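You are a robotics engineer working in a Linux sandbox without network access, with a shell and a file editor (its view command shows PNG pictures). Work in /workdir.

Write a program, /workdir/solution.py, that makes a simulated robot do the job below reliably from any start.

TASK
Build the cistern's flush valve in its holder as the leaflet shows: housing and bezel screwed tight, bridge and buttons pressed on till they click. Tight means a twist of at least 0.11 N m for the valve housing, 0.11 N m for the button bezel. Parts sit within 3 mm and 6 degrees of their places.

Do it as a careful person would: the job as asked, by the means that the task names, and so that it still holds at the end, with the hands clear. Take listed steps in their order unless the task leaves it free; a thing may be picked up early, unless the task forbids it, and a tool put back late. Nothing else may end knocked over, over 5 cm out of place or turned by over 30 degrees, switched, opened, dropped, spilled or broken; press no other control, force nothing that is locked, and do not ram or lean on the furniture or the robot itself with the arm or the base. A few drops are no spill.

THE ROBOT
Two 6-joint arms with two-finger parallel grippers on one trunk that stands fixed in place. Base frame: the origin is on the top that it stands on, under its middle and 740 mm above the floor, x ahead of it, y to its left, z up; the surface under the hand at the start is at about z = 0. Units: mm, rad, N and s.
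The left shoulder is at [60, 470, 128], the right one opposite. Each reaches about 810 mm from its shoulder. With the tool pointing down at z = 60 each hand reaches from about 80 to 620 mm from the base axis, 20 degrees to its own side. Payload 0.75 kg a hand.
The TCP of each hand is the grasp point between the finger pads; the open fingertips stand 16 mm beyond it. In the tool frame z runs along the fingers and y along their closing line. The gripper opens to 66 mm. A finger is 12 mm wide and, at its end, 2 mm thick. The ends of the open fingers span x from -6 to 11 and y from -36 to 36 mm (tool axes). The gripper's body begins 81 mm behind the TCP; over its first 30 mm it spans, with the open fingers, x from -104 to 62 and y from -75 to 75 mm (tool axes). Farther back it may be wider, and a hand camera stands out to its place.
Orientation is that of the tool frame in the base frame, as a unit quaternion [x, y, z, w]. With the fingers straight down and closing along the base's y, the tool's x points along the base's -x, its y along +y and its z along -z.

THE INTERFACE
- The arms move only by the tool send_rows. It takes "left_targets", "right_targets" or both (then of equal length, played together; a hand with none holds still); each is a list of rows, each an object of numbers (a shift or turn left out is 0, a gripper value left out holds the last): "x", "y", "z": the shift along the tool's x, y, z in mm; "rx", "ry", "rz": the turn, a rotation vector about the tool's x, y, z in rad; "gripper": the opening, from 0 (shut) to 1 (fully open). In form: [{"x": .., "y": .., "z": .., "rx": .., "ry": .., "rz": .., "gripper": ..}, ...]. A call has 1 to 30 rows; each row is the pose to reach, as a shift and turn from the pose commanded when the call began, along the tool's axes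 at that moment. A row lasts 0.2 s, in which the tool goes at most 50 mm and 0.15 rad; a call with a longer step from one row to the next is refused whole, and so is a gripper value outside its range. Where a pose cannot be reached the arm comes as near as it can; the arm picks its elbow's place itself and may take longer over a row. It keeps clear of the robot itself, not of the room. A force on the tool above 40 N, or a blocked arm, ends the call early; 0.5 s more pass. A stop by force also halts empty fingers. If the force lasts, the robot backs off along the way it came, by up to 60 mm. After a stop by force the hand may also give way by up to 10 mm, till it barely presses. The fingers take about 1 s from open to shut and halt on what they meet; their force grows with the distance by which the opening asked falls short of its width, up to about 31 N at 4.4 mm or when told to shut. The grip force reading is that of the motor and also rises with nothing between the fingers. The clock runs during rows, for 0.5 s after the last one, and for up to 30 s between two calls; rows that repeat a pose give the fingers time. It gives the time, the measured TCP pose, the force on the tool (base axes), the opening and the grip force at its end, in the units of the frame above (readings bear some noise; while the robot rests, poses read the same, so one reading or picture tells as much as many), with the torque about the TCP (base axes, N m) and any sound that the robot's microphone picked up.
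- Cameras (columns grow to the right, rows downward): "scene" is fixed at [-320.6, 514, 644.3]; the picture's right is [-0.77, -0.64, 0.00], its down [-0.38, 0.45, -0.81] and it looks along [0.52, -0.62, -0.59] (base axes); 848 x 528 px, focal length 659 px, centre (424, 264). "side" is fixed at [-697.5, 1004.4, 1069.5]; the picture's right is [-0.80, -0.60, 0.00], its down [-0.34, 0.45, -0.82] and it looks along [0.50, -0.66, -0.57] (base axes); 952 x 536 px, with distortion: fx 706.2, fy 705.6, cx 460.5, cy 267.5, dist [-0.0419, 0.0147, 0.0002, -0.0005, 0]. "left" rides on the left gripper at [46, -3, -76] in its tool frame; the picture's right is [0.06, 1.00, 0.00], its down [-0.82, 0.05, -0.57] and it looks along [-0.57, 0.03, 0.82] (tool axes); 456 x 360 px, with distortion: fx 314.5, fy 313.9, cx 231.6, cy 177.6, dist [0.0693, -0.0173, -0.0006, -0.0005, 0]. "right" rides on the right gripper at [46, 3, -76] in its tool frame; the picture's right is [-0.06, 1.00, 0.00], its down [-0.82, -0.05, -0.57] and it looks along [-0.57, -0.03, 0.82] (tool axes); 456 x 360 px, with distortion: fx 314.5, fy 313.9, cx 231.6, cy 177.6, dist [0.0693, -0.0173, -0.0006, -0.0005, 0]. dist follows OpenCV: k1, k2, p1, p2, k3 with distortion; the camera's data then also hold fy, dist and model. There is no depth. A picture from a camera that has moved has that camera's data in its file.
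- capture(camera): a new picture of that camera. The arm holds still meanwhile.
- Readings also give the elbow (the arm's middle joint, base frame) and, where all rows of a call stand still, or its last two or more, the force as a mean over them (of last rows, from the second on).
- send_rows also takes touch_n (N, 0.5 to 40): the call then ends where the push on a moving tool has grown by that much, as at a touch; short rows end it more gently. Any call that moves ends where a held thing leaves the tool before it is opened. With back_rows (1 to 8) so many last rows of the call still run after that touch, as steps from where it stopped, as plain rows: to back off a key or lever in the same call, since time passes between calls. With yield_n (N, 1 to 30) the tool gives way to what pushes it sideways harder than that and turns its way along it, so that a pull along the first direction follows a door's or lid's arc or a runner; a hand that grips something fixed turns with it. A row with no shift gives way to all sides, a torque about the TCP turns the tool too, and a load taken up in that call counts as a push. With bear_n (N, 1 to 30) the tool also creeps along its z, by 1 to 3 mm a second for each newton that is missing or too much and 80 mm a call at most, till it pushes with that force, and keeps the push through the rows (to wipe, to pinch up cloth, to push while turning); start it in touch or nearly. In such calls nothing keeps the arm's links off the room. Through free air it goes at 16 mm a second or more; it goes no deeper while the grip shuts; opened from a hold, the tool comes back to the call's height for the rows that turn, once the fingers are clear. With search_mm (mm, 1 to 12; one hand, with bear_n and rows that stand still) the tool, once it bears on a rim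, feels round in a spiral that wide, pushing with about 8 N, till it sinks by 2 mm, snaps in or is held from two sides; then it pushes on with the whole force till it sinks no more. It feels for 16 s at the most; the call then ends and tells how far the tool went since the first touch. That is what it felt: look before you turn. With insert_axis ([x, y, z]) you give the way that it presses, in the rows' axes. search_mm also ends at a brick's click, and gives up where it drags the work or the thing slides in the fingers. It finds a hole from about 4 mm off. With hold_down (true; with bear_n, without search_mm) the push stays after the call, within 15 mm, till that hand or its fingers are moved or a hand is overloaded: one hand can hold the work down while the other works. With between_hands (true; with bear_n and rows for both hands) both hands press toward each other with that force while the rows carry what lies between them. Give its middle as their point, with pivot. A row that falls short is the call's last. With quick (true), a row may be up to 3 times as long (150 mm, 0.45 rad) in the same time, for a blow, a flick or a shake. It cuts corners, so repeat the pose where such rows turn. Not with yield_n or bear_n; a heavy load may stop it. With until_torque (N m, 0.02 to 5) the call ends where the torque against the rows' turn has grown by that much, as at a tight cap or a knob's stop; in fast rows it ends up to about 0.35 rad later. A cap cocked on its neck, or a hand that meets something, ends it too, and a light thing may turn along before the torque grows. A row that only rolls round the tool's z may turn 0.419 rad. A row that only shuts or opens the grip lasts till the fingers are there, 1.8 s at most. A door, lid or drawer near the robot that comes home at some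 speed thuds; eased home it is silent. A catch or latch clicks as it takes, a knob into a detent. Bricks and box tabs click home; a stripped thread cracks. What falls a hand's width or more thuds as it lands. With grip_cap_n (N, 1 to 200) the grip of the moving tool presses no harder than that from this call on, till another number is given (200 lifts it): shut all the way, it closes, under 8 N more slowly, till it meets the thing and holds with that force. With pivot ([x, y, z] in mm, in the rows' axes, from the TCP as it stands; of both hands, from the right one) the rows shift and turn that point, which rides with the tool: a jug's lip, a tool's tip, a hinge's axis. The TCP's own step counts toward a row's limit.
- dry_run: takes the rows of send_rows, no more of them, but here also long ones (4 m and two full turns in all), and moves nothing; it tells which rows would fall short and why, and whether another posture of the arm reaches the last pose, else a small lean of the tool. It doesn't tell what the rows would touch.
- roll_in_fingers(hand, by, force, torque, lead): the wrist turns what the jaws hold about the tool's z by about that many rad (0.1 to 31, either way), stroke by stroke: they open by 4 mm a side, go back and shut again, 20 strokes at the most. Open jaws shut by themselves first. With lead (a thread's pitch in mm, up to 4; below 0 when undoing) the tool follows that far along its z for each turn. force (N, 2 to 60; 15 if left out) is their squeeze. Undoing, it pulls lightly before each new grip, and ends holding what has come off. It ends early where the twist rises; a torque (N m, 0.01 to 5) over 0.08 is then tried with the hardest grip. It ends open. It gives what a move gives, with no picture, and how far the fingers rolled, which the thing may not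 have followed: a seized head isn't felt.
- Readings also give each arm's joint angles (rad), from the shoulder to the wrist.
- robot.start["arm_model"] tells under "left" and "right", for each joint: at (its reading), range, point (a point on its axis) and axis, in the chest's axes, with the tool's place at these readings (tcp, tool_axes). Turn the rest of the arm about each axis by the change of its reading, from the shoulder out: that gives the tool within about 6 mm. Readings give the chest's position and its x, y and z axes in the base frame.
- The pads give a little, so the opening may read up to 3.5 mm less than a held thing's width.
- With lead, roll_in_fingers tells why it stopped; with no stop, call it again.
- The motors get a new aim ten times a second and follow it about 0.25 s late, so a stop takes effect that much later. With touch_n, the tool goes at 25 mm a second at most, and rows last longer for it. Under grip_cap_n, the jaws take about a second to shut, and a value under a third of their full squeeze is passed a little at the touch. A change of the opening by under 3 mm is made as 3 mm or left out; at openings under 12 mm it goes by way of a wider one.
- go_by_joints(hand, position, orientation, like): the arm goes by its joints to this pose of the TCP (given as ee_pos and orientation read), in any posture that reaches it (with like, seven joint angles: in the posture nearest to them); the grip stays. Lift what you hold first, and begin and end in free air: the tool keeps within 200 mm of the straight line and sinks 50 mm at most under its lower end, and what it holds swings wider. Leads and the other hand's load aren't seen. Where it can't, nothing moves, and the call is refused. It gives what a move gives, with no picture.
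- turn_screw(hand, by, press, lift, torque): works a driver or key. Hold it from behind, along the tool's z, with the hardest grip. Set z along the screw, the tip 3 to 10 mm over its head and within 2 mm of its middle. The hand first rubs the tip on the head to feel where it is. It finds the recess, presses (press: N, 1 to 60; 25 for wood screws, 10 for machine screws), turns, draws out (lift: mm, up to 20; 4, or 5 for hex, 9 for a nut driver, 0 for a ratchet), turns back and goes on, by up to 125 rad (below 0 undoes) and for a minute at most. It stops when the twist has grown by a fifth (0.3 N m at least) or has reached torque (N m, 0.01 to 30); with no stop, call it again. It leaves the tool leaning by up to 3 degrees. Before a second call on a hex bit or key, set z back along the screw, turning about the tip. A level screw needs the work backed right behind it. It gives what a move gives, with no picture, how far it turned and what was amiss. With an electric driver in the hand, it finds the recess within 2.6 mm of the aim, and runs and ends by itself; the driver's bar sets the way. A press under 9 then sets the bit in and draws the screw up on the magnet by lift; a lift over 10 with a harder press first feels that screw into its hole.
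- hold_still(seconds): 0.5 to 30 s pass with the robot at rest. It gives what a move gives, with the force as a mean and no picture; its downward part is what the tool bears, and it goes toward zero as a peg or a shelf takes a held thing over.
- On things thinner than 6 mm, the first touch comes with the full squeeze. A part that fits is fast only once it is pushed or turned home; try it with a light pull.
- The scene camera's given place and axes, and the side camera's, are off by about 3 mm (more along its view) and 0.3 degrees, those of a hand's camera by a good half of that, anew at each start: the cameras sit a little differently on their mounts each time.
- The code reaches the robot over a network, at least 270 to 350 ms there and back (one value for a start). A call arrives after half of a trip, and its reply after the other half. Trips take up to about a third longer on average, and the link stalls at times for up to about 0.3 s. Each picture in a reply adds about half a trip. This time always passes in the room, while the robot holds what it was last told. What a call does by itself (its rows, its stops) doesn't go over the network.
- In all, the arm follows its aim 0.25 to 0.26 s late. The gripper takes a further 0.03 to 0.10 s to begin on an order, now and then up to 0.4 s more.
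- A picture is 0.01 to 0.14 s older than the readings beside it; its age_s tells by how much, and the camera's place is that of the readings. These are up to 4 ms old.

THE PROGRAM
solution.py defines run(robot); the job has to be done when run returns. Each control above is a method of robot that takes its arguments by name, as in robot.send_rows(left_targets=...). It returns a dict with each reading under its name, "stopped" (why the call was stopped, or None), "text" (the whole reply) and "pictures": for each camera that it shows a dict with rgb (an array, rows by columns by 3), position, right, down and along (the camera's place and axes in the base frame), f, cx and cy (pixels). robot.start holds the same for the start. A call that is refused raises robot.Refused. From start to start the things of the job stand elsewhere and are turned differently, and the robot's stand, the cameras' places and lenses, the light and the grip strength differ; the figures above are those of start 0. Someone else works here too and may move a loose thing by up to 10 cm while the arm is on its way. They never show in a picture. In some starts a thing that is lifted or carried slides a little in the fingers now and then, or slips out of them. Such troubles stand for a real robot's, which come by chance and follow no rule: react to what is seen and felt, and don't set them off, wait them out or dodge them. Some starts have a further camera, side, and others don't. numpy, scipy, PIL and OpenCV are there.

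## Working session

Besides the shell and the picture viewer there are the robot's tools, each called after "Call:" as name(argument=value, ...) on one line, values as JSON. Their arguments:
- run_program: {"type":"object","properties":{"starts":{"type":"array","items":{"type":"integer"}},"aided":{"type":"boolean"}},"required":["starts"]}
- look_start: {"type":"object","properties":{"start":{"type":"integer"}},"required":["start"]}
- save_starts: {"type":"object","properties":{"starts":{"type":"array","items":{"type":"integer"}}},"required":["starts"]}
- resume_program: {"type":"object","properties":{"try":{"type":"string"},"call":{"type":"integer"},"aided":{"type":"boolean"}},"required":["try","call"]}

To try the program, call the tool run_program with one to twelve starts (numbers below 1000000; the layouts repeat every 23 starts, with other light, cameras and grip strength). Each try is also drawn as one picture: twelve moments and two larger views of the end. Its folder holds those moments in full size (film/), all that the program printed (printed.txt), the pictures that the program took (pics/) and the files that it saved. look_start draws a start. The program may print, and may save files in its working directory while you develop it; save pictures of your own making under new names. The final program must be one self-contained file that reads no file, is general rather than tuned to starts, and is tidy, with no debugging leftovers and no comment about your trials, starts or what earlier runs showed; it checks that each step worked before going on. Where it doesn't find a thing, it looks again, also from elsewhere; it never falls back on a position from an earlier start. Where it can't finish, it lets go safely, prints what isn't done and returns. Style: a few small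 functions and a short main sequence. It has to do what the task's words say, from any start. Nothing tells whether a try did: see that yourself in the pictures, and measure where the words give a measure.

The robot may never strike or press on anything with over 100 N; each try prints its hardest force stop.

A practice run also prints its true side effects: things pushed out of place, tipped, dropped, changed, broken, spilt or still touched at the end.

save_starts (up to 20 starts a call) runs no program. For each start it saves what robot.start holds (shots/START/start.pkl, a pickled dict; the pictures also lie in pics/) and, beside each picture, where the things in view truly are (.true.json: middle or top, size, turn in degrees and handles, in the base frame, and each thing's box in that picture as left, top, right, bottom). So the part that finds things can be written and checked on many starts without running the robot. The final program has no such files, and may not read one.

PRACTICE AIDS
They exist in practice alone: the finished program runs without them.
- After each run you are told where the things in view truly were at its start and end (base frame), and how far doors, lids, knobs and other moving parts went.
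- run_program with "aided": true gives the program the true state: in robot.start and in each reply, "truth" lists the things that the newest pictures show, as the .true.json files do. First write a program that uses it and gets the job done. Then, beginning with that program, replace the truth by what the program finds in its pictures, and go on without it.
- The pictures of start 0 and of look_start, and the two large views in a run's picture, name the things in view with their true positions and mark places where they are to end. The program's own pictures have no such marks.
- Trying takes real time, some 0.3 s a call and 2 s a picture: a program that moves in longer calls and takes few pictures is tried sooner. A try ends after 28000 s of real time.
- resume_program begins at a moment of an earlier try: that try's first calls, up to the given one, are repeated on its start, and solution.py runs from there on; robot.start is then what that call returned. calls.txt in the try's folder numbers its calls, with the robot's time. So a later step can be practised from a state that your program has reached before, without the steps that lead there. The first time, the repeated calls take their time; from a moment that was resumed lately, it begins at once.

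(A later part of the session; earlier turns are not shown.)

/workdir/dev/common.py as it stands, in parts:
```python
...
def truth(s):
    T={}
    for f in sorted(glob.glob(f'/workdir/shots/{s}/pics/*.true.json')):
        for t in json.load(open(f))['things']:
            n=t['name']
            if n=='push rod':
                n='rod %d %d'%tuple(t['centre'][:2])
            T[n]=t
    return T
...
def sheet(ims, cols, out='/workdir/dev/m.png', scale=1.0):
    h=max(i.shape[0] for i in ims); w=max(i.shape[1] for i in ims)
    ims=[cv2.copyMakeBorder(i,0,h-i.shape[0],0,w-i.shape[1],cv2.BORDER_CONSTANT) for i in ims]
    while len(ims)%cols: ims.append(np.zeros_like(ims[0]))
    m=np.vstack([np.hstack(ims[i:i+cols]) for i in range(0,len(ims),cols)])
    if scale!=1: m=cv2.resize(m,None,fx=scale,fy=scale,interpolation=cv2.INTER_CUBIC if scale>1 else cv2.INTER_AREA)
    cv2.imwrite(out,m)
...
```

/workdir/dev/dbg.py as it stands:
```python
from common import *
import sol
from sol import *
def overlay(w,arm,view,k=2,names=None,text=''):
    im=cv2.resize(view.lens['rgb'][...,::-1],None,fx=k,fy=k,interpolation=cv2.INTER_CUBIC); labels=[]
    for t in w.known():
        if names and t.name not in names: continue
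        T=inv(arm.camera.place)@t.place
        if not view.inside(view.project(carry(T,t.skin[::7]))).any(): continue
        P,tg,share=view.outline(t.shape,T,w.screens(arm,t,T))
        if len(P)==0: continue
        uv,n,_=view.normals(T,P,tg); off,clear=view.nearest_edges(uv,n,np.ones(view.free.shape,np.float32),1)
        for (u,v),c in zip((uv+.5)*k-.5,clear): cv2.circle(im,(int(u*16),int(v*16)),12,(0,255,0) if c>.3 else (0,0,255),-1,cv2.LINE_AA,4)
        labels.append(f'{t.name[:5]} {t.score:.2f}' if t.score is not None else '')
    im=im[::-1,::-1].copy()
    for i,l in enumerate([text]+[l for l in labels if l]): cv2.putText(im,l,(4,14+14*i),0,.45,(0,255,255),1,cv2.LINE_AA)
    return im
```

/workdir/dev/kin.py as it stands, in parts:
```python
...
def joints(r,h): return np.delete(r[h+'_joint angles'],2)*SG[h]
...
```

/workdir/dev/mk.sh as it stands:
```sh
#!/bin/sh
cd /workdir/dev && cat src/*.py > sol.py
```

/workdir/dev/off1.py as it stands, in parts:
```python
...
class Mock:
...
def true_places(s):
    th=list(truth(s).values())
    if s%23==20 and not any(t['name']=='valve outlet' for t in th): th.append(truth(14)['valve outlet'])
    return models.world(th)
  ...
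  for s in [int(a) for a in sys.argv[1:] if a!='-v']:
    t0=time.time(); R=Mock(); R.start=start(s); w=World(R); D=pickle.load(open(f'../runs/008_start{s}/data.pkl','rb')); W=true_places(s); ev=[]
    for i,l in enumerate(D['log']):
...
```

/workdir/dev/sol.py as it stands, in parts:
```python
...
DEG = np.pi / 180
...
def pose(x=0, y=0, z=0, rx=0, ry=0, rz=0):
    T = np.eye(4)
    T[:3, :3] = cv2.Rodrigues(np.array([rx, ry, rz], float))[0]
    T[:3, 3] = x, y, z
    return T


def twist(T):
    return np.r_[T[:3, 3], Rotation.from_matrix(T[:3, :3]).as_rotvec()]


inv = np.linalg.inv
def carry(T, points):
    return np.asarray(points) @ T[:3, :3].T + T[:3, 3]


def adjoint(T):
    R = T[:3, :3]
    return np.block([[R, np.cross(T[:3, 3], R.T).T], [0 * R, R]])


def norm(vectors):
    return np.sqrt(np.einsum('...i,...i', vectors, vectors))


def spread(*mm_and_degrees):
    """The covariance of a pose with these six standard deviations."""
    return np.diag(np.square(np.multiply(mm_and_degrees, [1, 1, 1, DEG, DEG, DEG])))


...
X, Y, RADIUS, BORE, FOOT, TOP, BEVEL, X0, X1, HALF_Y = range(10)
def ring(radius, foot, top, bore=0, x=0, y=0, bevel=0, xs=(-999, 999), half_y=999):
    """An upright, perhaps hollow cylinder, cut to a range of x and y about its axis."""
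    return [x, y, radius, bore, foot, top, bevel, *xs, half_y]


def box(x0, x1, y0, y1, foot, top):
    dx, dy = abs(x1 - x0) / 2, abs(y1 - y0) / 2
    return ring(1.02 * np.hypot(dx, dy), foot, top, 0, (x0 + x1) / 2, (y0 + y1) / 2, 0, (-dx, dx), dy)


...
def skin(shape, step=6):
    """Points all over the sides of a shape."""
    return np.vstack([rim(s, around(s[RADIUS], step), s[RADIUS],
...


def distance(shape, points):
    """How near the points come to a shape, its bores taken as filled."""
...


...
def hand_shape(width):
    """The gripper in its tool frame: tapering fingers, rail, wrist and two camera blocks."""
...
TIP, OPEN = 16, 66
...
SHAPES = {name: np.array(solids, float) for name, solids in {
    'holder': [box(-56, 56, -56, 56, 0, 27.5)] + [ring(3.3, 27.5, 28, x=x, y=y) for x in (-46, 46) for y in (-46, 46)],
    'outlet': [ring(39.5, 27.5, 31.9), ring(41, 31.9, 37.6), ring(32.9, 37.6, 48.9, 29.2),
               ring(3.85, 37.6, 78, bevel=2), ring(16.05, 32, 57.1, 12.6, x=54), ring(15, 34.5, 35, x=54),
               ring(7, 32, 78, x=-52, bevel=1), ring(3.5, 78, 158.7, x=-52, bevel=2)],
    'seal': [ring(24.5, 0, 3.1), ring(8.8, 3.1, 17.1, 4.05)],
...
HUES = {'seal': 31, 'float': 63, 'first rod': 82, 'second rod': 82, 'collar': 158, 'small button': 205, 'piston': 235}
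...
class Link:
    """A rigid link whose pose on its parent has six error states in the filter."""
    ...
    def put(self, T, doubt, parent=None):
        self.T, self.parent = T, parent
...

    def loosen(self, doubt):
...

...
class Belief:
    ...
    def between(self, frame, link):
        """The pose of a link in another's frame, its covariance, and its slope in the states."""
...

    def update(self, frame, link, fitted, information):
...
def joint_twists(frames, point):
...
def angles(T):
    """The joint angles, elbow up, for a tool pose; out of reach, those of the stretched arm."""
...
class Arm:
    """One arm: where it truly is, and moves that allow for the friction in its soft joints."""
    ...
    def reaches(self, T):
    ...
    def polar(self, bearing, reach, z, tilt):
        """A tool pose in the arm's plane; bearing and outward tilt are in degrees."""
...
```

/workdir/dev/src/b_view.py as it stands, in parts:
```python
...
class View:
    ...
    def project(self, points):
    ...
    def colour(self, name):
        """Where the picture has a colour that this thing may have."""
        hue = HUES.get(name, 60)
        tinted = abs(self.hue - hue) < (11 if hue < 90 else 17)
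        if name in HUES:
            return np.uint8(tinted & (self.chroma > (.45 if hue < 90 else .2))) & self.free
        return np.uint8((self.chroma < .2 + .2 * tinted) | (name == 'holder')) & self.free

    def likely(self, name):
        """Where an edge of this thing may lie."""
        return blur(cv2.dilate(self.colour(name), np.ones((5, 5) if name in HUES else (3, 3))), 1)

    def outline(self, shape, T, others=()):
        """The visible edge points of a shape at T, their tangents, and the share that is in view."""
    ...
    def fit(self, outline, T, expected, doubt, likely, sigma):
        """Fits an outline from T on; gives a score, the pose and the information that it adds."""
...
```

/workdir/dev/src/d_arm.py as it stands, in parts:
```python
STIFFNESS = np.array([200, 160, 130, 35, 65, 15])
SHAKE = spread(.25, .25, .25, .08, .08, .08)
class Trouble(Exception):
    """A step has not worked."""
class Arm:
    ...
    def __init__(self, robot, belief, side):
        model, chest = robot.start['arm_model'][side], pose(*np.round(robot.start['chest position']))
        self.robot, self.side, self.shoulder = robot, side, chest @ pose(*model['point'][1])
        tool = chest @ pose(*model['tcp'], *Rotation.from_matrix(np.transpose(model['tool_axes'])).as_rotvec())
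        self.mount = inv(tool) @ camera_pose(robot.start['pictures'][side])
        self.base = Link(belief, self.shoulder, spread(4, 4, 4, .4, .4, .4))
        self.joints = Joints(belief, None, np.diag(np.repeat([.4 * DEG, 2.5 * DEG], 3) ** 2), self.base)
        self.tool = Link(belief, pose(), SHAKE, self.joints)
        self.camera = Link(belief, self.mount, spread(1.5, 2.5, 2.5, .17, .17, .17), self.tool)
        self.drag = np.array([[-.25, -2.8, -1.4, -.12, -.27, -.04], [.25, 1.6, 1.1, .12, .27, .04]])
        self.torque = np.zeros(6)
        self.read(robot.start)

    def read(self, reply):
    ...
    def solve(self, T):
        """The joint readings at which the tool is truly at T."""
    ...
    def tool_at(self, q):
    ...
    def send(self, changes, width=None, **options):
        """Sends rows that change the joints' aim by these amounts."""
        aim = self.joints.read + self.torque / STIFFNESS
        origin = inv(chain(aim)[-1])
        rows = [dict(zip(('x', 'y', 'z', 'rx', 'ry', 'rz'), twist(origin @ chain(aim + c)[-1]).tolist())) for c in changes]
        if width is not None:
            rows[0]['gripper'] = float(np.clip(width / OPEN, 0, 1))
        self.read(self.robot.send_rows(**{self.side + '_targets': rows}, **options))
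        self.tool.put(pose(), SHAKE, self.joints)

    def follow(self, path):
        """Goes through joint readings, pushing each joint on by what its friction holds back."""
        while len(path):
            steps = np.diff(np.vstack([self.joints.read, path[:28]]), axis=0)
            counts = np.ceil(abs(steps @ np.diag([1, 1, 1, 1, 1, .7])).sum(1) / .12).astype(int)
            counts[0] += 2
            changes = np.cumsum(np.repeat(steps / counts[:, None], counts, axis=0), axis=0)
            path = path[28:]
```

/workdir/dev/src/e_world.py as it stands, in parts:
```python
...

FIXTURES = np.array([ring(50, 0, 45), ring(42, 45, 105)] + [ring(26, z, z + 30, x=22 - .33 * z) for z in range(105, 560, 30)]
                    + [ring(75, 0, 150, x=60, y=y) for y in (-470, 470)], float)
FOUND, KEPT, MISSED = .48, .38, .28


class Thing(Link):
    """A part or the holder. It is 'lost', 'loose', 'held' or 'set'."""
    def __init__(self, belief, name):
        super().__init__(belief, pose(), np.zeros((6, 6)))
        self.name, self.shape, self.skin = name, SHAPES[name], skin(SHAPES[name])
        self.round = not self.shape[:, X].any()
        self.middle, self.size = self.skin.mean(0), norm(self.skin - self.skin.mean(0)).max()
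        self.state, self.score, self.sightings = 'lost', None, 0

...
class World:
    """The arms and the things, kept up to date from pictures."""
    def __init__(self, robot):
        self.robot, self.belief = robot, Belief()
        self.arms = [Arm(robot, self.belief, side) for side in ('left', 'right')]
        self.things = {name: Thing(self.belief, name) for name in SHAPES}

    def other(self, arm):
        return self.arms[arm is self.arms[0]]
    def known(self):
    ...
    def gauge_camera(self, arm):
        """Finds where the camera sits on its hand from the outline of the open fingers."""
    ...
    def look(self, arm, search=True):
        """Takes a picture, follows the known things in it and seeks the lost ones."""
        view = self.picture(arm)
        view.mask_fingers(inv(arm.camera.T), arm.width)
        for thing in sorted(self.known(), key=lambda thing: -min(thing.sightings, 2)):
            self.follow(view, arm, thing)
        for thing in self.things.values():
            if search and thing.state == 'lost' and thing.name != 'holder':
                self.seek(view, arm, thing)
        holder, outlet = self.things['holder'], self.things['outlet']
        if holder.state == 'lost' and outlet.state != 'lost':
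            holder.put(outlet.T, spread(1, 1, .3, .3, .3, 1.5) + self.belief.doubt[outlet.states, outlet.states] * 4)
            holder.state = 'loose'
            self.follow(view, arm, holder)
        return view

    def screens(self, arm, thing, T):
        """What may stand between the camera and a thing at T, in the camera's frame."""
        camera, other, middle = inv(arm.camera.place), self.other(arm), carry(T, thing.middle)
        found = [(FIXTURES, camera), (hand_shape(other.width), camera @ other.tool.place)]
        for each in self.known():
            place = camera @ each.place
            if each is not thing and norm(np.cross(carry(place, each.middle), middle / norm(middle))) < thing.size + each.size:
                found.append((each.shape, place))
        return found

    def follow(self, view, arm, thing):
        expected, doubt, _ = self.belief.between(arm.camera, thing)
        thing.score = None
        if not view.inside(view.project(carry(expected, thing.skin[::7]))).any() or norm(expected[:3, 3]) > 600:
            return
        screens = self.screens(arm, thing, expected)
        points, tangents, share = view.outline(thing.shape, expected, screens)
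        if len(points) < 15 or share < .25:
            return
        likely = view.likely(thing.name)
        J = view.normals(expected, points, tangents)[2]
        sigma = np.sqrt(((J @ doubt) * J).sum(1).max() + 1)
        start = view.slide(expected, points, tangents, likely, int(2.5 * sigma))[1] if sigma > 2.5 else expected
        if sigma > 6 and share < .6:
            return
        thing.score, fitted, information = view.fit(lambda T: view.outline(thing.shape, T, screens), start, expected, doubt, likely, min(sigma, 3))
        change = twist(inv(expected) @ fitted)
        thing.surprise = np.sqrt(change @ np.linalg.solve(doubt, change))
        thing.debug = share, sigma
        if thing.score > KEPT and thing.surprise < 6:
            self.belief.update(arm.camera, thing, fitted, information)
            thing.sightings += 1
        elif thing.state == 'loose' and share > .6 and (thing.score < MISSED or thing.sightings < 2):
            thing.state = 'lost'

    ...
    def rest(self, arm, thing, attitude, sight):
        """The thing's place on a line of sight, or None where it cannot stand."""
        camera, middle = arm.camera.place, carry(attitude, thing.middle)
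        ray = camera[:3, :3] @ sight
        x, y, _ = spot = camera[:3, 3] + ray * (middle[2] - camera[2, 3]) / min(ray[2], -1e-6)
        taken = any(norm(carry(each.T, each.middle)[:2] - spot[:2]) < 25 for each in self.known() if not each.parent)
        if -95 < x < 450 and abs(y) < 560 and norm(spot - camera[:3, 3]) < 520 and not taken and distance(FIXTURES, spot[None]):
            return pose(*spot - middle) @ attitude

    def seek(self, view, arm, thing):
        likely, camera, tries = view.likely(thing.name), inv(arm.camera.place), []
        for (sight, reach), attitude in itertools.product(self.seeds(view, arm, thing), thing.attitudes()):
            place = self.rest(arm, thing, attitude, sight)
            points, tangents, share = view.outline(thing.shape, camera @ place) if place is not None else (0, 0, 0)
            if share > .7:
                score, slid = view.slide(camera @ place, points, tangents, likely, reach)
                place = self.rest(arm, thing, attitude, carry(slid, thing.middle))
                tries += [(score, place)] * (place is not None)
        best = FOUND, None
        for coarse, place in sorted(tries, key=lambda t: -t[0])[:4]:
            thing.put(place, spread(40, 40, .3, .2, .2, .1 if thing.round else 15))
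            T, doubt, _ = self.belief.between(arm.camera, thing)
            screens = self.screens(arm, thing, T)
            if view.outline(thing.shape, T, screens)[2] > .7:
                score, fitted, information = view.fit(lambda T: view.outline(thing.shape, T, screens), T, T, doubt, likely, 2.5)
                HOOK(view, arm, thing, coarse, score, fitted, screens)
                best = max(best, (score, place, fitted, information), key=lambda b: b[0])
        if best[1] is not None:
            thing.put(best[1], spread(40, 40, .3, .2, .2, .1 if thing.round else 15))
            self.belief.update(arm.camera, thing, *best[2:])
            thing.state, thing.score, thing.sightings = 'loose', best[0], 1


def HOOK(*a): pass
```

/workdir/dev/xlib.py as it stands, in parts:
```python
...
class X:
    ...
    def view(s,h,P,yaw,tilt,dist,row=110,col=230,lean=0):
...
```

View /workdir/dev/m.png

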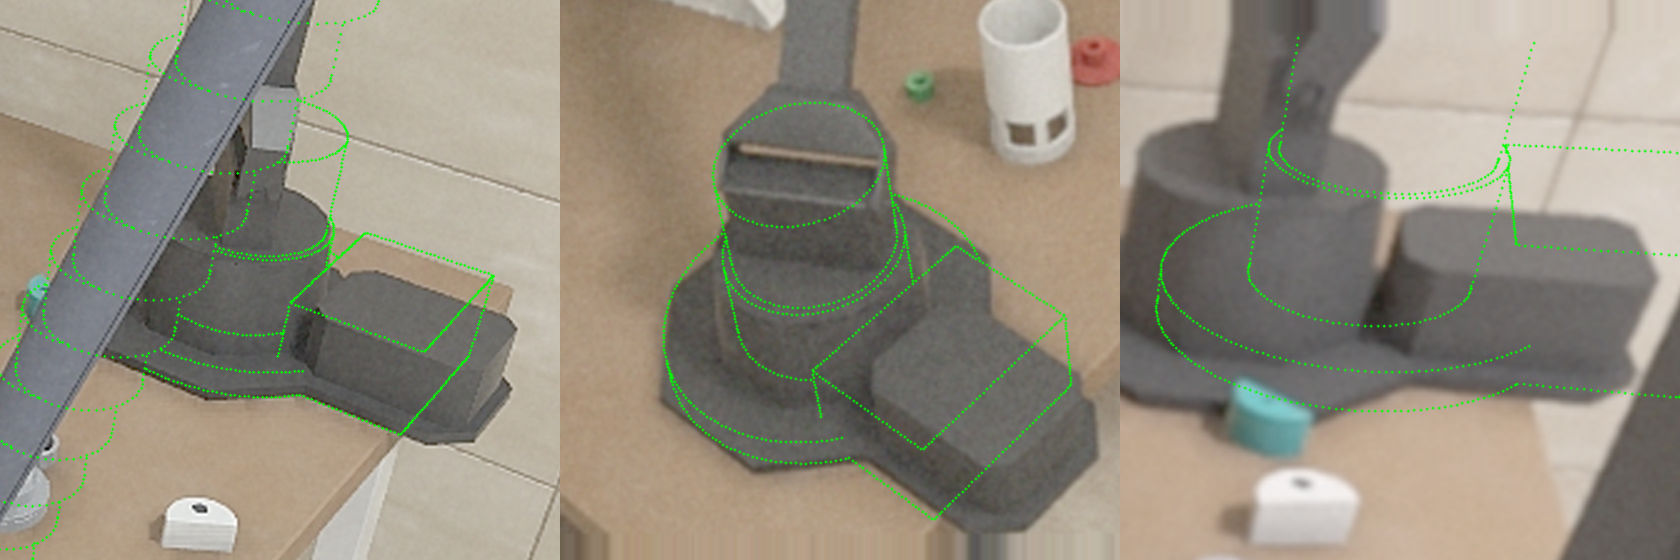

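```bash
cd /workdir/dev && export OMP_NUM_THREADS=1 && python3 - <<'E'
p='src/d_arm.py'; s=open(p).read()
s=s.replace("        self.drag = np.array([[-.25, -2.8, -1.4, -.12, -.27, -.04], [.25, 1.6, 1.1, .12, .27, .04]])\n        self.torque = np.zeros(6)\n","        self.load = None\n")
s=s.replace("SHAKE =","FRICTION = np.array([[-.25, -2.5, -1.25, -.11, -.23, -.04], [.25, 1.4, 1, .11, .23, .04]])\nSHAKE =")
a=s.index("        self.tool.put(pose(), SHAKE, self.joints)\n")
s=s[:a]+'''        self.tool.put(pose(), SHAKE, self.joints)
        if self.load and self.width < self.load.width - 6:
            raise Trouble(f'the {self.load.name} has slipped out of the fingers')

    def follow(self, path, **options):
        """Goes through these joint readings, leading each joint by what its friction holds back."""
        for first in range(0, len(path), 30):
            last, torque, changes = self.joints.read, self.torque, []
            for q in path[first:first + 30]:
                torque = np.clip(torque + 4 * STIFFNESS * (q - last), np.minimum(FRICTION[0], torque), np.maximum(FRICTION[1], torque))
                changes.append(q - self.joints.read + (torque - self.torque) / STIFFNESS)
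                last = q
            self.send(changes, **options)
            if self.reply['stopped']:
                raise Trouble(f"the {self.side} arm was stopped: {self.reply['stopped']}")

    def line(self, goal, share=1., step=12, **options):
        """Goes straight towards a tool pose."""
        start = self.tool_at(self.joints.read)
        way = twist(inv(self.tool.place) @ goal) * share
        count = int(3 + norm(way[:3]) / step + norm(way[3:]) / .1)
        self.follow([self.solve(start @ pose(*way * (i + 1) / count)) for i in range(count)], **options)

    def grip(self, width, force=200):
        self.send([np.zeros(6)] * 3, width, grip_cap_n=force)


def joint_path(corners):
    """Row-sized steps along straight lines between sets of joint angles."""
    path = []
    for a, b in itertools.pairwise(corners):
        way = [joint_twists(frames, frames[-1][:3, 3]) @ (b - a) for frames in map(chain, (a, (a + b) / 2, b))]
        count = 2 + int(max(max(norm(w[:3]) / 25, norm(w[3:]) / .11) for w in way))
        path += list(np.linspace(a, b, count + 1)[1:])
    return path


'''
open(p,'w').write(s)
p='src/b_view.py'; s=open(p).read()
s=s.replace("        return np.uint8((self.chroma < .2 + .2 * tinted)","""        if name == 'large button':
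            return np.uint8((self.chroma < .25) & (self.image[..., 0] > np.median(self.image[self.free > 0, 0]) - .25)) & self.free
        return np.uint8((self.chroma < .2 + .2 * tinted)""")
open(p,'w').write(s)
p='src/e_world.py'; s=open(p).read()
a=s.index('FIXTURES ='); b=s.index('FOUND,')
s=s[:a]+'''FIXTURES = np.array([ring(50, 0, 45), ring(42, 45, 105)]
                    + [ring(26, z, z + 30, x=22 - .33 * z) for z in range(105, 560, 30)]
                    + [solid for y in (-470, 470) for solid in
                       (ring(105, 0, 12, x=60, y=y), ring(58, 12, 160, x=60, y=y), box(-130, 0, y - 55, y + 55, 0, 65))])
RACK_SOCKET = np.array([ring(8, -8, 15, 5.5)])
'''+s[b:]
s=s.replace("        for each in self.known():\n            place = camera @ each.place","""        if thing.name.endswith('rod') and not thing.parent:
            found.append((RACK_SOCKET, T))
        for each in self.known():
            place = camera @ each.place""")
s=s.replace("def HOOK(*a): pass\n","").replace("                HOOK(view, arm, thing, coarse, score, fitted, screens)\n","").replace("for coarse, place in","for _, place in")
s=s.replace("elif thing.state == 'loose' and share > .6 and (thing.score < MISSED or thing.sightings < 2):","elif thing.state == 'loose' and share > .6 and thing.score < MISSED and norm(expected[:3, 3]) < 450:")
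s=s.replace("if view.outline(thing.shape, T, screens)[2] > .7:","if view.outline(thing.shape, T, screens)[2] > .55:")
open(p,'w').write(s)
E
./mk.sh; (python3 off1.py 1 2 3 4 6 > o1.txt & python3 off1.py 8 10 14 20 21 > o2.txt; wait); cat o1.txt o2.txt | sed 's/\[-\?[0-9],-\?[0-9],-\?[0-9]\]//g; s/\[array.*//'
```

```text
== 1 33s ['gauge 0.72', 'gauge 0.80'] 
   holde:10 outle:10 seal:6 pisto:6 housi:3 tube:4 float:8 colla:3 bridg:5 first:7 secon:6 bezel:3 large:1 small:3
== 2 34s ['gauge 0.65', 'gauge 0.59'] 
   holde:10 outle:10 seal:11 pisto:5 housi:6 tube:4 float:7 colla:3 bridg:3 first:6 secon:5 bezel:5 large:2 small:1
== 3 19s ['gauge 0.86', 'gauge 0.77'] 
   holde:10 outle:8 seal:5 pisto:7 housi:4 tube:3 float:5 colla:3 bridg:6 first:7 secon:6 bezel:1 large:7 small:3
== 4 21s ['gauge 0.75', 'gauge 0.78', '13:-second rod'] 
   holde:10 outle:10 seal:7 pisto:11 housi:3 tube:4 float:7 colla:6 bridg:6 first:3 secon:2LOST bezel:3 large:3 small:1
== 6 20s ['gauge 0.83', '1:-small button', 'gauge 0.83'] 
   holde:10 outle:8 seal:8 pisto:7 housi:3 tube:6 float:5 colla:2 bridg:9 first:8 secon:7 bezel:4 large:6 small:1
== 8 31s ['gauge 0.80', '7:false large button 0.51 [258.5  41.2]', 'gauge 0.73', '10:false large button 0.24 [260.9  42. ]', '13:false large button 0.18 [260.8  41.6]', '14:-large button'] 
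   holde:10 outle:10 seal:8 pisto:9 housi:4 tube:5 float:4 colla:3 bridg:8 first:5 secon:5 bezel:6 large:1LOST small:2
== 10 34s ['gauge 0.79', 'gauge 0.81'] 
   holde:8 outle:8 seal:7 pisto:4 housi:3 tube:9 float:3 colla:3 bridg:6 first:10 secon:7 bezel:4 large:7 small:6
== 14 31s ['gauge 0.77', 'gauge 0.66', '10:-first rod', '13:-first rod'] 
   holde:10 outle:10 seal:10 pisto:4 housi:7 tube:2 float:7 colla:4 bridg:4 first:1LOST secon:0LOST bezel:3 large:2 small:3
== 20 35s ['gauge 0.73', 'gauge 0.74', '9:false large button 0.52 [ 159.3 -269.9]'] 
   holde:10 outle:10 seal:9 pisto:7 housi:4 tube:2 float:8 colla:4 bridg:3 first:2 secon:3 bezel:3 large:2 small:2
== 21 24s ['gauge 0.72', 'gauge 0.71'] 
   holde:10 outle:10 seal:8 pisto:3 housi:3 tube:5 float:7 colla:2 bridg:7 first:6 secon:3 bezel:3 large:3 small:1
```

```bash
cd /workdir/dev && export OMP_NUM_THREADS=1 && cat > t1.py <<'E'
from off1 import *
from dbg import overlay
ims=[]; SC={}
def go(s,show):
    R=Mock(); R.start=start(s); w=World(R); D=pickle.load(open(f'../runs/008_start{s}/data.pkl','rb')); W=true_places(s); rods=iter(['first rod','second rod'])
    for n,T in W:
        if n=='rack': continue
        t=w.things[next(rods) if n=='rod' else n+' button' if n in('large','small') else n]; t.put(T,spread(.6,.6,.3,.2,.2,1)); t.state='set'; t.sightings=2*(t.name in HUES or n=='holder')
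    for i,l in enumerate(D['log']):
        for a in w.arms: a.read(l['r'])
        arm=w.arms[l['h']=='right']; arm.tool.put(pose(),SHAKE,arm.joints); R.pic=l['pic']
        if i%8==0: w.gauge_camera(arm)
        v=w.look(arm)
        for n,t in w.things.items():
            if t.score is not None and t.debug[0]>.6: SC.setdefault(n,[]).append(t.score)
        if i in show:
            t=w.things['first rod']; u=v.project(carry(inv(arm.camera.place)@t.place,[[20,0,30]]))[0]; im=overlay(w,arm,v,5)[::-1,::-1].copy()
            cs,_=cv2.findContours(cv2.resize(v.colour('first rod'),None,fx=5,fy=5),cv2.RETR_LIST,1); cv2.drawContours(im,cs,-1,(255,0,0))
            im=cv2.getRectSubPix(im,(260,380),tuple(u*5)); cv2.putText(im,'%.2f %.2f'%(t.score or 0,w.things['second rod'].score or 0),(3,15),0,.5,(255,255,255)); ims.append(im)
for s in (4,14,20,21): go(s,(10,13,15))
for s in (3,6,10): go(s,())
np.set_printoptions(precision=2)
for n in SC: print(n,np.percentile(SC[n],[0,10,50,90]))
sheet(ims,6)
E
python3 t1.py
```

```text
collar [0.   0.44 0.59 0.71]
holder [0.52 0.62 0.7  0.76]
outlet [0.43 0.49 0.58 0.64]
seal [0.58 0.64 0.71 0.76]
piston [0.44 0.56 0.63 0.67]
housing [0.47 0.51 0.65 0.71]
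float [0.51 0.62 0.74 0.8 ]
bridge [0.37 0.43 0.53 0.6 ]
first rod [0.08 0.32 0.48 0.57]
large button [0.53 0.58 0.65 0.73]
tube [0.35 0.55 0.67 0.77]
second rod [0.2  0.3  0.51 0.58]
bezel [0.47 0.54 0.62 0.69]
small button [0.24 0.49 0.61 0.72]
```

View /workdir/dev/m.png

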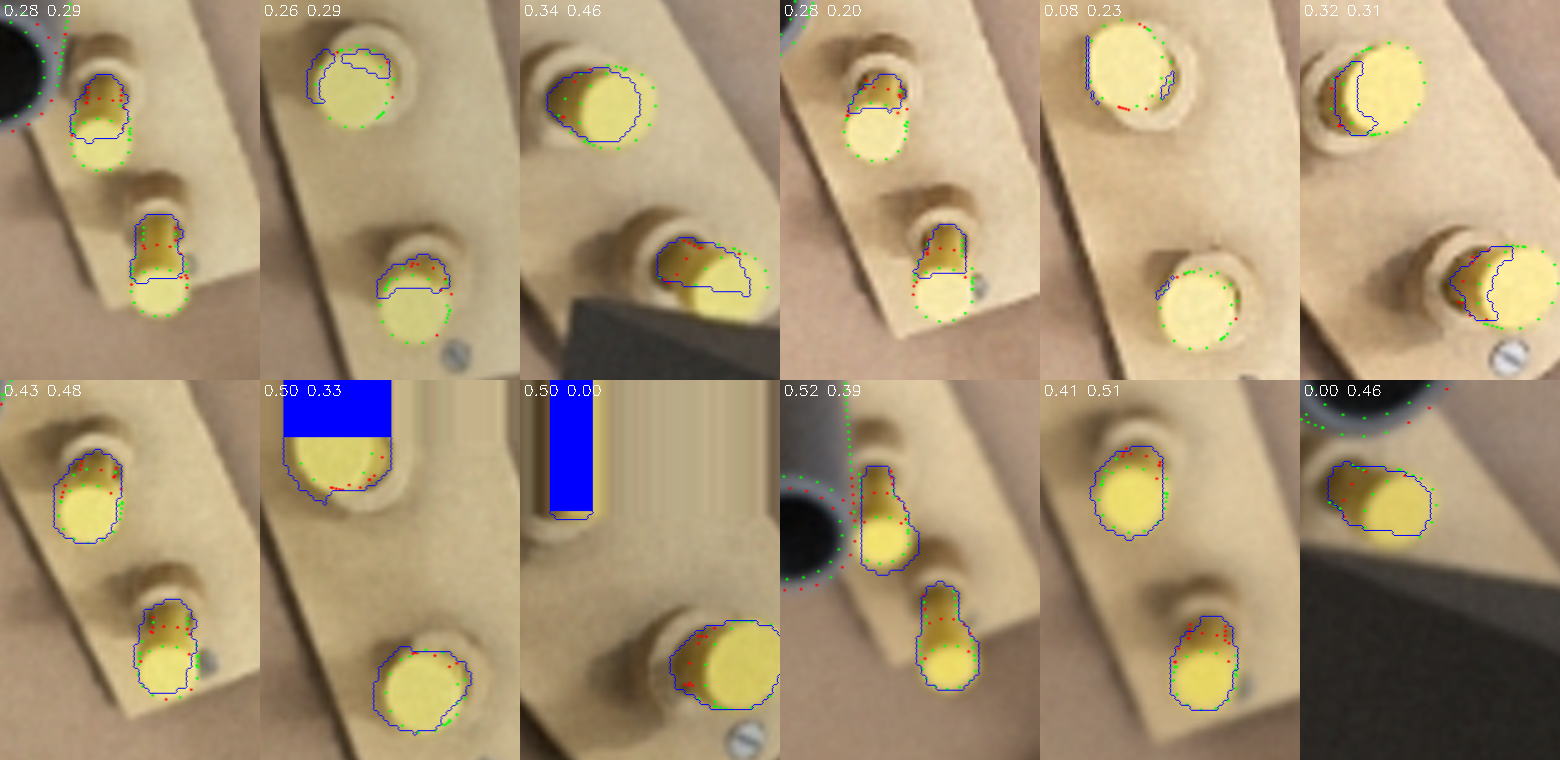

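```bash
cd /workdir/dev && export OMP_NUM_THREADS=1 && python3 - <<'E'
p='src/a_geo.py'; s=open(p).read()
a=s.index('HUES = ')
s=s[:a]+'''# Of the coloured parts: the range of hue in degrees and the least chroma.
HUES = {'seal': (18, 44, .35), 'float': (52, 73, .42), 'first rod': (75, 100, .24), 'second rod': (75, 100, .24),
        'collar': (125, 182, .18), 'small button': (186, 220, .18), 'piston': (220, 256, .18)}


'''
open(p,'w').write(s)
p='src/b_view.py'; s=open(p).read()
a=s.index('        hue = HUES.get'); b=s.index('    def likely')
s=s[:a]+'''        low, high, least = HUES.get(name, (49, 73, 0))
        fits = (low < self.hue) & (self.hue < high) & (self.chroma > least)
        if name == 'large button':
            fits = (self.chroma < .23) & (self.image[..., 0] > np.median(self.image[self.free > 0, 0]) - .4)
        elif name not in HUES:
            fits = (self.chroma < .2 + .2 * fits) | (name == 'holder')
        return np.uint8(fits) & self.free

'''+s[b:]
open(p,'w').write(s)
p='src/e_world.py'; s=open(p).read()
s=s.replace("FOUND, KEPT, MISSED = .48, .38, .28","FOUND = {'outlet': .45, 'bridge': .45, 'housing': .52, 'tube': .55, 'bezel': .52, 'large button': .56}\nKEPT, MISSED = .36, .26")
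a=s.index('        best = FOUND, None')
s=s[:a]+'''        best = max(FOUND.get(thing.name, .42), thing.first_score * (thing.state != 'lost')), None
        vague = spread(40, 40, .3, .2, .2, .1 if thing.round else 15)
        for _, place in sorted(tries, key=lambda t: -t[0])[:4]:
            self.probe.put(place, vague)
            T, doubt, _ = self.belief.between(arm.camera, self.probe)
            screens = self.screens(arm, thing, T)
            if view.outline(thing.shape, T, screens)[2] > .55:
                score, *fit = view.fit(lambda T: view.outline(thing.shape, T, screens), T, T, doubt, likely, 2.5)
                best = max(best, (score, place, fit), key=lambda b: b[0])
        if best[1] is not None:
            thing.put(best[1], vague)
            self.belief.update(arm.camera, thing, *best[2])
            thing.state, thing.score, thing.first_score, thing.sightings = 'loose', best[0], best[0], 1


'''
s=s.replace("self.state, self.score, self.sightings = 'lost', None, 0","self.state, self.score, self.first_score, self.sightings = 'lost', None, 0, 0")
s=s.replace("for name in SHAPES}\n","for name in SHAPES}\n        self.probe = Link(self.belief, pose(), SHAKE)\n")
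s=s.replace("if search and thing.state == 'lost' and thing.name","if search and (thing.state == 'lost' or thing.sightings < 2) and thing.name")
s=s.replace("for each in self.known() if not each.parent)","for each in self.known() if not each.parent and each is not thing)")
open(p,'w').write(s)
E
cat > src/f_plan.py <<'E'
# ---------------------------------------------------------------- getting about

SURVEY = [(70, 170, 280, -12), (100, 170, 280, -12), (100, 290, 270, -10), (75, 300, 270, -10), (80, 330, 250, 10),
          (50, 290, 270, -10), (15, 170, 280, -12), (45, 170, 280, -12)]
LEAFLET_X, LEAFLET_LEAN = 250, .65


def room_for(world, arm, spared=(), other_hand=True, front=0):
    """A function that gives the gap between the surroundings and the hand and its load at a pose."""
    other = world.other(arm)
    points = [skin(FIXTURES, 12)] + [carry(other.tool.place, skin(hand_shape(other.width), 14))] * other_hand
    points = np.vstack(points + [carry(each.place, each.skin) for each in world.known()
                                 if each is not arm.load and each not in spared])

    def gap(T, width=arm.width, load=arm.load):
        shapes = [(hand_shape(width), T)] + ([(load.shape, T @ load.T)] if load else [])
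        near = points[norm(points - carry(T, [0, 0, -60])) < 200]
        x, _, z = carry(T, HAND_SKIN).T
        leaflet = (max(LEAFLET_X, front + 50) + LEAFLET_LEAN * z - x).min()
        return min(leaflet, z.min(), *(distance(shape, carry(inv(place), near)) for shape, place in shapes))
    return gap


HAND_SKIN = skin(hand_shape(OPEN)[-4:], 30)


def above(arm, T, z):
    """A pose over T at about this height, tilted outward as far as the arm's reach needs."""
    side = np.cross(T[:3, 3] - arm.shoulder[:3, 3], [0, 0, 1])
    for tilt in np.arange(0, 40, 4) * DEG:
        raised = pose(*T[:2, 3], max(z, T[2, 3]), *side / norm(side) * tilt) @ pose(*-T[:3, 3]) @ T
        if arm.reaches(raised):
            return raised
    return T


def travel(world, arm, goal, width=None):
    """Takes the hand to a pose by the lowest way that keeps clear of everything."""
    start = arm.tool.place
    gap = room_for(world, arm, front=max(start[0, 3], goal[0, 3]))
    widest = max(arm.width, width or 0)
    ends = [(T[:3, 3], gap(T, widest)) for T in (start, goal)]
    for detour, z in itertools.product(([], [arm.polar(60, 220, 300, 0)]), range(0, 380, 20)):
        if 0 < z <= min(start[2, 3], goal[2, 3]):
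            continue
        corners = [start, above(arm, start, z), *detour, above(arm, goal, z), goal]
        path = joint_path([arm.solve(T) for T in corners])
        poses = map(arm.tool_at, sorted(path, key=lambda q: norm(q - path[len(path) // 2])))
        if all(gap(T, widest) >= min(22, *(.7 * g + .2 * norm(T[:2, 3] - p[:2]) for p, g in ends)) for T in poses):
            return arm.follow(path, width=width)
    raise Trouble(f'no free way for the {arm.side} hand')


def survey(world, arm, until=lambda: False):
    for view in SURVEY:
        travel(world, arm, arm.polar(*view), OPEN)
        world.look(arm)
        if until():
            return


def watch(world, arm, z):
    """Brings the free hand to where its camera sees the valve at this height."""
    x, y, _ = (world.things['outlet'].place - arm.shoulder)[:3, 3]
    station = arm.polar(abs(np.arctan2(y, x)) / DEG, np.hypot(x, y) - 185, max(z + 60, 170), 35)
    if norm((station - arm.tool.place)[:3, 3]) > 12:
        travel(world, arm, station, OPEN)


E
cat > src/g_steps.py <<'E'
# ---------------------------------------------------------------- the steps

class Step:
    """How a part is held (across this width, fingertips this high on it) and where it goes on the
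    outlet: at x, meeting its guide when its foot is at the entry height and home at the seat height."""

    def __init__(self, name, width, tips, x, entry, seat, finish=None):
        self.name, self.width, self.tips, self.x, self.entry, self.seat = name, width, tips, x, entry, seat
        self.finish, self.opening = finish, min(OPEN, width + 18)

    def hold(self, tilt):
        """The tool's pose on the part."""
        return pose(z=self.tips + 4, ry=np.pi - tilt * DEG) @ pose(-2.5, 0, 4 - TIP)

    def goal(self, world, z, turn=0):
        return world.things['outlet'].place @ pose(self.x, 0, z, rz=turn)


def best_turn(arm, gap, turns, poses, width):
    """The turn about the part's axis that gives the hand room and leaves its wrist straightest."""
    best = np.inf, None
    for cost, turn in sorted((abs(arm.solve(poses(turn)[0])[5]), turn) for turn in turns):
        if cost < best[0] and all(map(arm.reaches, poses(turn))):
            room = min(gap(T, width, None) for T in poses(turn))
            if room > 1.5:
                best = min(best, (cost + .4 * max(8 - room, 0), turn))
    return best


def choose_grip(world, step):
    """The arm, the tilt of its hand, and its turn on the part when taking and when setting it."""
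    thing, best = world.things[step.name], (np.inf,)
    turns = np.arange(0, 360, 10 if thing.round else 180) * DEG
    start, seat, entry = thing.place, step.goal(world, step.seat), step.goal(world, step.entry + HOVER)
    for tilt, arm in itertools.product(range(0, 37, 4), world.arms):
        hold, cost = step.hold(tilt), tilt / 5 + norm((start - arm.shoulder)[:2, 3]) / 150
        gap = room_for(world, arm, [thing], False, start[0, 3]) if cost < best[0] else None
        for group in ([turns] if thing.round else turns[:, None]) if gap else []:
            setting = best_turn(arm, gap, group, lambda a: [T @ pose(rz=a) @ hold for T in (seat, entry)], step.width + 8)
            taking = best_turn(arm, gap, group, lambda a: [start @ pose(z=z, rz=a) @ hold for z in (0, 45)], step.opening)
            best = min(best, (cost + setting[0] + taking[0], arm, hold, taking[1], setting[1]), key=lambda b: b[0])
    if best[0] == np.inf:
        raise Trouble(f'no hand can get at the {step.name}')
    return best[1:]


HOVER = 18


def creep(arm, goal, point, end, pace=7, push=8, steer=.8):
    """Lowers the tool towards goal() till it is `end` above it, steering a point of the tool onto
    the goal's vertical. It stops early where it bears on something; gives the height that is left."""
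    free = None
    for _ in range(40):
        T, G = arm.tool.place @ pose(*point), goal() @ pose(*point)
        left = T[2, 3] - G[2, 3]
        if left < end + .7 or (free is not None and arm.force[2] > free + push):
            break
        way = twist(inv(T) @ pose(z=left) @ G)
        arm.line(pose(z=-min(pace, left - end)) @ T @ pose(*way * steer) @ pose(*-np.array(point)))
        free = max(arm.force[2], 3) if free is None else free
    return left


def steady(arm, goal, point, within):
    """Corrects the tool sideways till a point of it is this near the goal's vertical."""
    for _ in range(8):
        T, G = arm.tool.place @ pose(*point), goal() @ pose(*point)
        way = twist(inv(T) @ pose(z=T[2, 3] - G[2, 3]) @ G)
        if norm(way[:3]) < within and norm(way[3:]) < 1.2 * within * DEG:
            return
        arm.line(T @ pose(*way * .7) @ pose(*-np.array(point)))


def grasp(arm, thing, step, turn):
    """Shuts the fingers on a part, which centres it between them."""
    arm.grip(0, 200)
    if abs(arm.width - step.width) > 5:
        raise Trouble(f'the fingers have missed the {thing.name}')
    grip = pose(z=step.tips + 4)
    x, _, z, _, pitch, yaw = twist(inv(arm.tool.place @ inv(thing.hold) @ grip) @ thing.place @ pose(rz=turn) @ grip)
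    T = inv(thing.hold) @ grip @ pose(x, 0, z, 0, pitch, 0 if thing.round else yaw) @ inv(grip)
    thing.play = adjoint(grip) @ spread(1.5, .3, 1.5, .5, 2, .1 if thing.round else 2) @ adjoint(grip).T
    thing.put(T @ pose(rz=0 if thing.round else -turn), thing.play, arm.tool)
    thing.state, thing.width, arm.load = 'held', arm.width, thing


def take(world, step):
    """Picks a part up; gives the arm and the turn at which it will set it."""
    thing = world.things[step.name]
    arm, thing.hold, turn, setting = choose_grip(world, step)
    watch(world, world.other(arm), step.entry)

    def goal():
        return thing.place @ pose(rz=turn) @ thing.hold
    clear = thing.shape[:, TOP].max() - step.tips
    travel(world, arm, pose(z=clear + 30) @ goal(), OPEN)
    for height in (clear + 6, 0):
        world.look(arm)
        if (thing.score or 0) < KEPT:
            raise Trouble(f'the {thing.name} is not where it was')
        if height:
            arm.grip(step.opening)
        else:
            steady(arm, goal, (0, 0, TIP), 1.2)
        creep(arm, goal, (0, 0, TIP), height, pace=9)
    world.look(arm)
    grasp(arm, thing, step, turn)
    arm.line(pose(z=45) @ arm.tool.place, step=6)
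    world.look(arm)
    return arm, setting * thing.round


def bring(world, arm, step, turn):
    """Carries the held part over its place and lowers it till it bears."""
    thing, other = arm.load, world.other(arm)

    def goal():
        return step.goal(world, step.seat, turn) @ inv(thing.T)
    travel(world, arm, pose(z=step.entry - step.seat + HOVER) @ goal())
    thing.loosen(thing.play)
    for height in (9, 3):
        for camera in (arm, other):
            world.look(camera)
        creep(arm, goal, thing.T[:3, 3], step.entry - step.seat + height, pace=4)
    steady(arm, goal, thing.T[:3, 3], .7)
    world.look(other)
    left = creep(arm, goal, thing.T[:3, 3], -25, steer=.3)
    NOTE('left', left, arm.force)
    thing.loosen(thing.play)
    for camera in (arm, other):
        world.look(camera)


def let_go(world, arm, step):
    thing, outlet = arm.load, world.things['outlet']
    thing.put(inv(outlet.place) @ thing.place, spread(.7, .7, 2, 1, 1, .1 if thing.round else 2), outlet)
    thing.state, arm.load = 'set', None
    outlet.loosen(spread(.4, .4, .1, .2, .2, .7))
    arm.send([-arm.torque / STIFFNESS * k for k in (.5, 1, 1)])
    arm.grip(step.width + 10)
    top = max(thing.T[2, 3] + thing.shape[:, TOP].max(), step.entry)
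    arm.line(pose(z=top + TIP + 20 - arm.tool.place[2, 3]) @ arm.tool.place, step=6)
    for camera in world.arms:
        world.look(camera)


STEPS = [Step('seal', 17.6, 6, 0, 78, 37.6),
         Step('piston', 15, 68, 0, 78, 55),
         Step('housing', 58.2, 93, 0, 143, 44),
         Step('tube', 24.5, 88, 54, 57, 35),
         Step('float', 31.4, 18, -52, 159, 78),
         Step('collar', 19.4, 3.5, -52, 159, 114),
         Step('bridge', 49.7, 14.5, 0, 159, 140),
         Step('first rod', 12.9, 32, -10, 174, 160),
         Step('second rod', 12.9, 32, 10, 174, 160),
         Step('bezel', 55, 30, 0, 204, 162),
         Step('small button', 40.8, 13, 0, 206, 194),
         Step('large button', 41.6, 13, 0, 206, 194)]


def NOTE(*a): pass


def begin(robot):
    world = World(robot)
    for arm in world.arms:
        back = arm.polar(abs(arm.joints.read[0]) / DEG, 170, 290, 0)
        arm.follow(joint_path([arm.joints.read, arm.solve(back), arm.solve(arm.polar(*SURVEY[-1]))]), width=OPEN)
        world.gauge_camera(arm)
    for arm in world.arms:
        survey(world, arm)
    return world


def run(robot):
    world = begin(robot)
    for step in STEPS:
        arm, turn = take(world, step)
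        bring(world, arm, step, turn)
        let_go(world, arm, step)
E
cat > wrap.py <<'E'
"""development wrapper: logs calls, looks and truth"""
import sys,os,time,traceback,pickle
import sol
from sol import *
from dbg import overlay
np.set_printoptions(precision=1,suppress=True,linewidth=200)
S=type('S',(),dict(n=0,truth={},world=None,time=0,looks=[],moves=[]))
def f(v,p=1): return '['+' '.join(f'{x:.{p}f}' for x in np.ravel(v))+']'
def tw(T): return twist(T)/[1,1,1,DEG,DEG,DEG]
def lean(T): return np.r_[T[:3,3],T[0,2]/DEG,T[1,2]/DEG,np.arctan2(T[1,0],T[0,0])/DEG]
class Spy:
    def __init__(s,r): s.r=r; s.start=r.start; s.Refused=r.Refused
    def __getattr__(s,name):
        def call(**kw):
            r=getattr(s.r,name)(**kw); S.n+=1; S.time=r.get('time_s',S.time)
            if r.get('truth') and name=='capture':
                rods=[t for t in r['truth'] if t['name']=='push rod']
                S.truth.update({t['name']:t for t in r['truth']}); S.fresh=r['truth']
            extra={k:v for k,v in r.items() if k not in s.start and not any(x in k for x in ('allow','mean force','truth','stops so far'))}
            if extra or r.get('stopped'): print('   !',S.n,name,extra,r.get('stopped'))
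            return r
        return call
def true_of(name):
    key='push rod' if 'rod' in name else name.split()[0]; o=S.truth.get('valve outlet'); out=''
    for t in getattr(S,'fresh',[]):
        if key in t['name'] and o:
            O=pose(*o['centre'][:2],0,rz=o['yaw']*DEG)@pose(-5.6)
            out+=f" true{f(carry(inv(O),t['centre'])[:2],0)} z{f(t['foot_top_z'],0)} tilt {t['tilt']} yaw {(t['yaw']-o['yaw']+180)%360-180:.0f}"
    return out
def patch():
    look0=World.look
    def look(w,arm,*a,**k):
        before={n:t.state for n,t in w.things.items()}; S.world=w
        v=look0(w,arm,*a,**k); t=w.things.get(getattr(S,'part',None)); msg=''
        if t and t.state!='lost' and w.things['outlet'].state!='lost':
            msg=f"{t.name} {t.state} "+(f"{t.score:.2f}/{t.debug[0]:.1f}/{t.surprise:.0f}" if t.score is not None and hasattr(t,'debug') else '-')+f" {f(lean(inv(w.things['outlet'].place)@t.place))}"+(f" grip{f(tw(t.hold@t.T)[:5])}" if t.state=='held' else '')+true_of(t.name)
        low=' '.join(f'{n[:5]}:{x.score:.2f}'+(f'/{x.surprise:.0f}!' if getattr(x,'surprise',0)>4 else '') for n,x in w.things.items() if x.score is not None and (x.score<sol.KEPT or getattr(x,'surprise',0)>4) and x is not t)
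        ch=' '.join(f'{n}->{x.state}' for n,x in w.things.items() if x.state!=before[n])
        print(' look',S.n,arm.side[0],msg,'| low' if low else '',low,ch)
        cv2.imwrite(f'ov/{S.n:04d}.jpg',overlay(w,arm,v,text=f'{S.n} {arm.side}'),[cv2.IMWRITE_JPEG_QUALITY,92]); return v
    World.look=look
    send0=Arm.send
    def send(arm,changes,width=None,**k):
        q0,t0=arm.joints.read.copy(),arm.torque.copy()
        try: send0(arm,changes,width,**k)
        finally:
            S.moves.append((S.n,arm.side,q0,t0,changes[-1],arm.joints.read.copy(),arm.torque.copy(),getattr(arm,'want',None),S.stack[-1] if S.stack else '')); arm.want=None
            w=S.world; rel=''
            if w and arm.load: rel='part'+f(lean(inv(w.things['outlet'].place)@arm.load.place))
            elif w and getattr(S,'part',None): rel='tip'+f(carry(inv(w.things[S.part].place)@arm.tool.place,[2.5,0,16]))
            print('    mv',S.n,arm.side[0],len(changes),rel,'F',f(arm.force),'M',f(arm.reply[arm.side+'_moment'],2),'w',arm.width,k if k else '')
    Arm.send=send
    follow0=Arm.follow
    def follow(arm,path,**k):
        arm.want=path[-1] if len(path)<=30 else None; return follow0(arm,path,**k)
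    Arm.follow=follow; S.stack=[]
    def traced(name):
        g=getattr(sol,name)
        def h(*a,**k):
            st=[x for x in a if isinstance(x,Step)]
            if st: S.part=st[0].name
            print(' '*len(S.stack)+'>',name,S.part if st else '',f'#{S.n} t={S.time:.0f}'); S.stack.append(name)
            try:
                r=g(*a,**k)
                if name=='choose_grip': print('   chosen',[x.side if isinstance(x,Arm) else round(float(np.arcsin(x[0,2])/DEG)) if np.ndim(x)==2 else round(float(x)/DEG) for x in r])
                return r
            except Trouble as e: print('   TROUBLE in',name,e); raise
            finally: S.stack.pop()
        setattr(sol,name,h)
    for n in 'survey watch travel choose_grip creep steady grasp take bring let_go screw press find stand_up check'.split():
        if hasattr(sol,n): traced(n)
    sol.NOTE=lambda *a: print('  NOTE',*[f(x,2) if isinstance(x,(float,np.ndarray)) else x for x in a])
def main(robot,body):
    real=sys.stdout; sys.stdout=open('log.txt','w',buffering=1); os.makedirs('ov',exist_ok=True); patch(); t0=time.time()
    try: body(Spy(robot))
    except Exception: traceback.print_exc(file=sys.stdout)
    pickle.dump(S.moves,open('moves.pkl','wb')); print('real time',round(time.time()-t0),'cpu',round(time.process_time())); sys.stdout=real
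E
./mk.sh; cat > ../solution.py <<'E'
import sys; sys.path.insert(0,'/workdir/dev')
import wrap, sol
def run(robot):
    del sol.STEPS[6:]
    wrap.main(robot, sol.run)
E
```

```text
(no output)
```

Call:
run_program(starts=[0], aided=true)

```text
start 0: the program ran to its end; ended at 161 s after 79 calls; force stops 0; side effects: none; picture: runs/009_start0/film.png
truly, at the start (base frame, mm): rubber seal middle [89.0, 183.0, 9.0], turned -86.0 degrees; valve piston middle [-16.0, 140.0, 44.0], turned -103.0 degrees; overflow tube middle [170.0, -242.0, 63.0], turned -90.0 degrees; float middle [198.0, 109.0, 18.0], turned -89.0 degrees; stop collar middle [167.0, 282.0, 7.0], turned -62.0 degrees; push rod middle [170.0, -152.0, 30.0], turned -90.0 degrees; push rod middle [170.0, -192.0, 30.0], turned -90.0 degrees; valve housing middle [76.0, 263.0, 55.0], turned -92.0 degrees; valve bridge middle [71.0, -193.0, 17.0], turned -82.0 degrees; button bezel middle [244.0, -350.0, 22.0], turned -86.0 degrees; large flush button middle [-43.0, -236.0, 11.0], turned -56.0 degrees; small flush button middle [162.0, -386.0, 11.0], turned -129.0 degrees; leaflet middle [452.0, 127.0, 133.0], turned -74.0 degrees; valve outlet middle [130.0, -6.0, 81.0], turned -90.0 degrees
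truly, at the end (base frame, mm): rubber seal middle [131.0, 0.0, 47.0], turned -29.0 degrees; valve piston middle [-16.0, 140.0, 44.0], turned -103.0 degrees; overflow tube middle [170.0, -242.0, 63.0], turned -90.0 degrees; float middle [198.0, 109.0, 18.0], turned -89.0 degrees; stop collar middle [167.0, 282.0, 7.0], turned -62.0 degrees; push rod middle [170.0, -152.0, 30.0], turned -90.0 degrees; push rod middle [170.0, -192.0, 30.0], turned -90.0 degrees; valve housing middle [76.0, 263.0, 55.0], turned -92.0 degrees; valve bridge middle [71.0, -193.0, 17.0], turned -82.0 degrees; button bezel middle [244.0, -350.0, 22.0], turned -86.0 degrees; large flush button middle [-43.0, -236.0, 11.0], turned -56.0 degrees; small flush button middle [162.0, -386.0, 11.0], turned -129.0 degrees; valve outlet middle [131.0, -5.0, 81.0], turned -91.0 degrees
```

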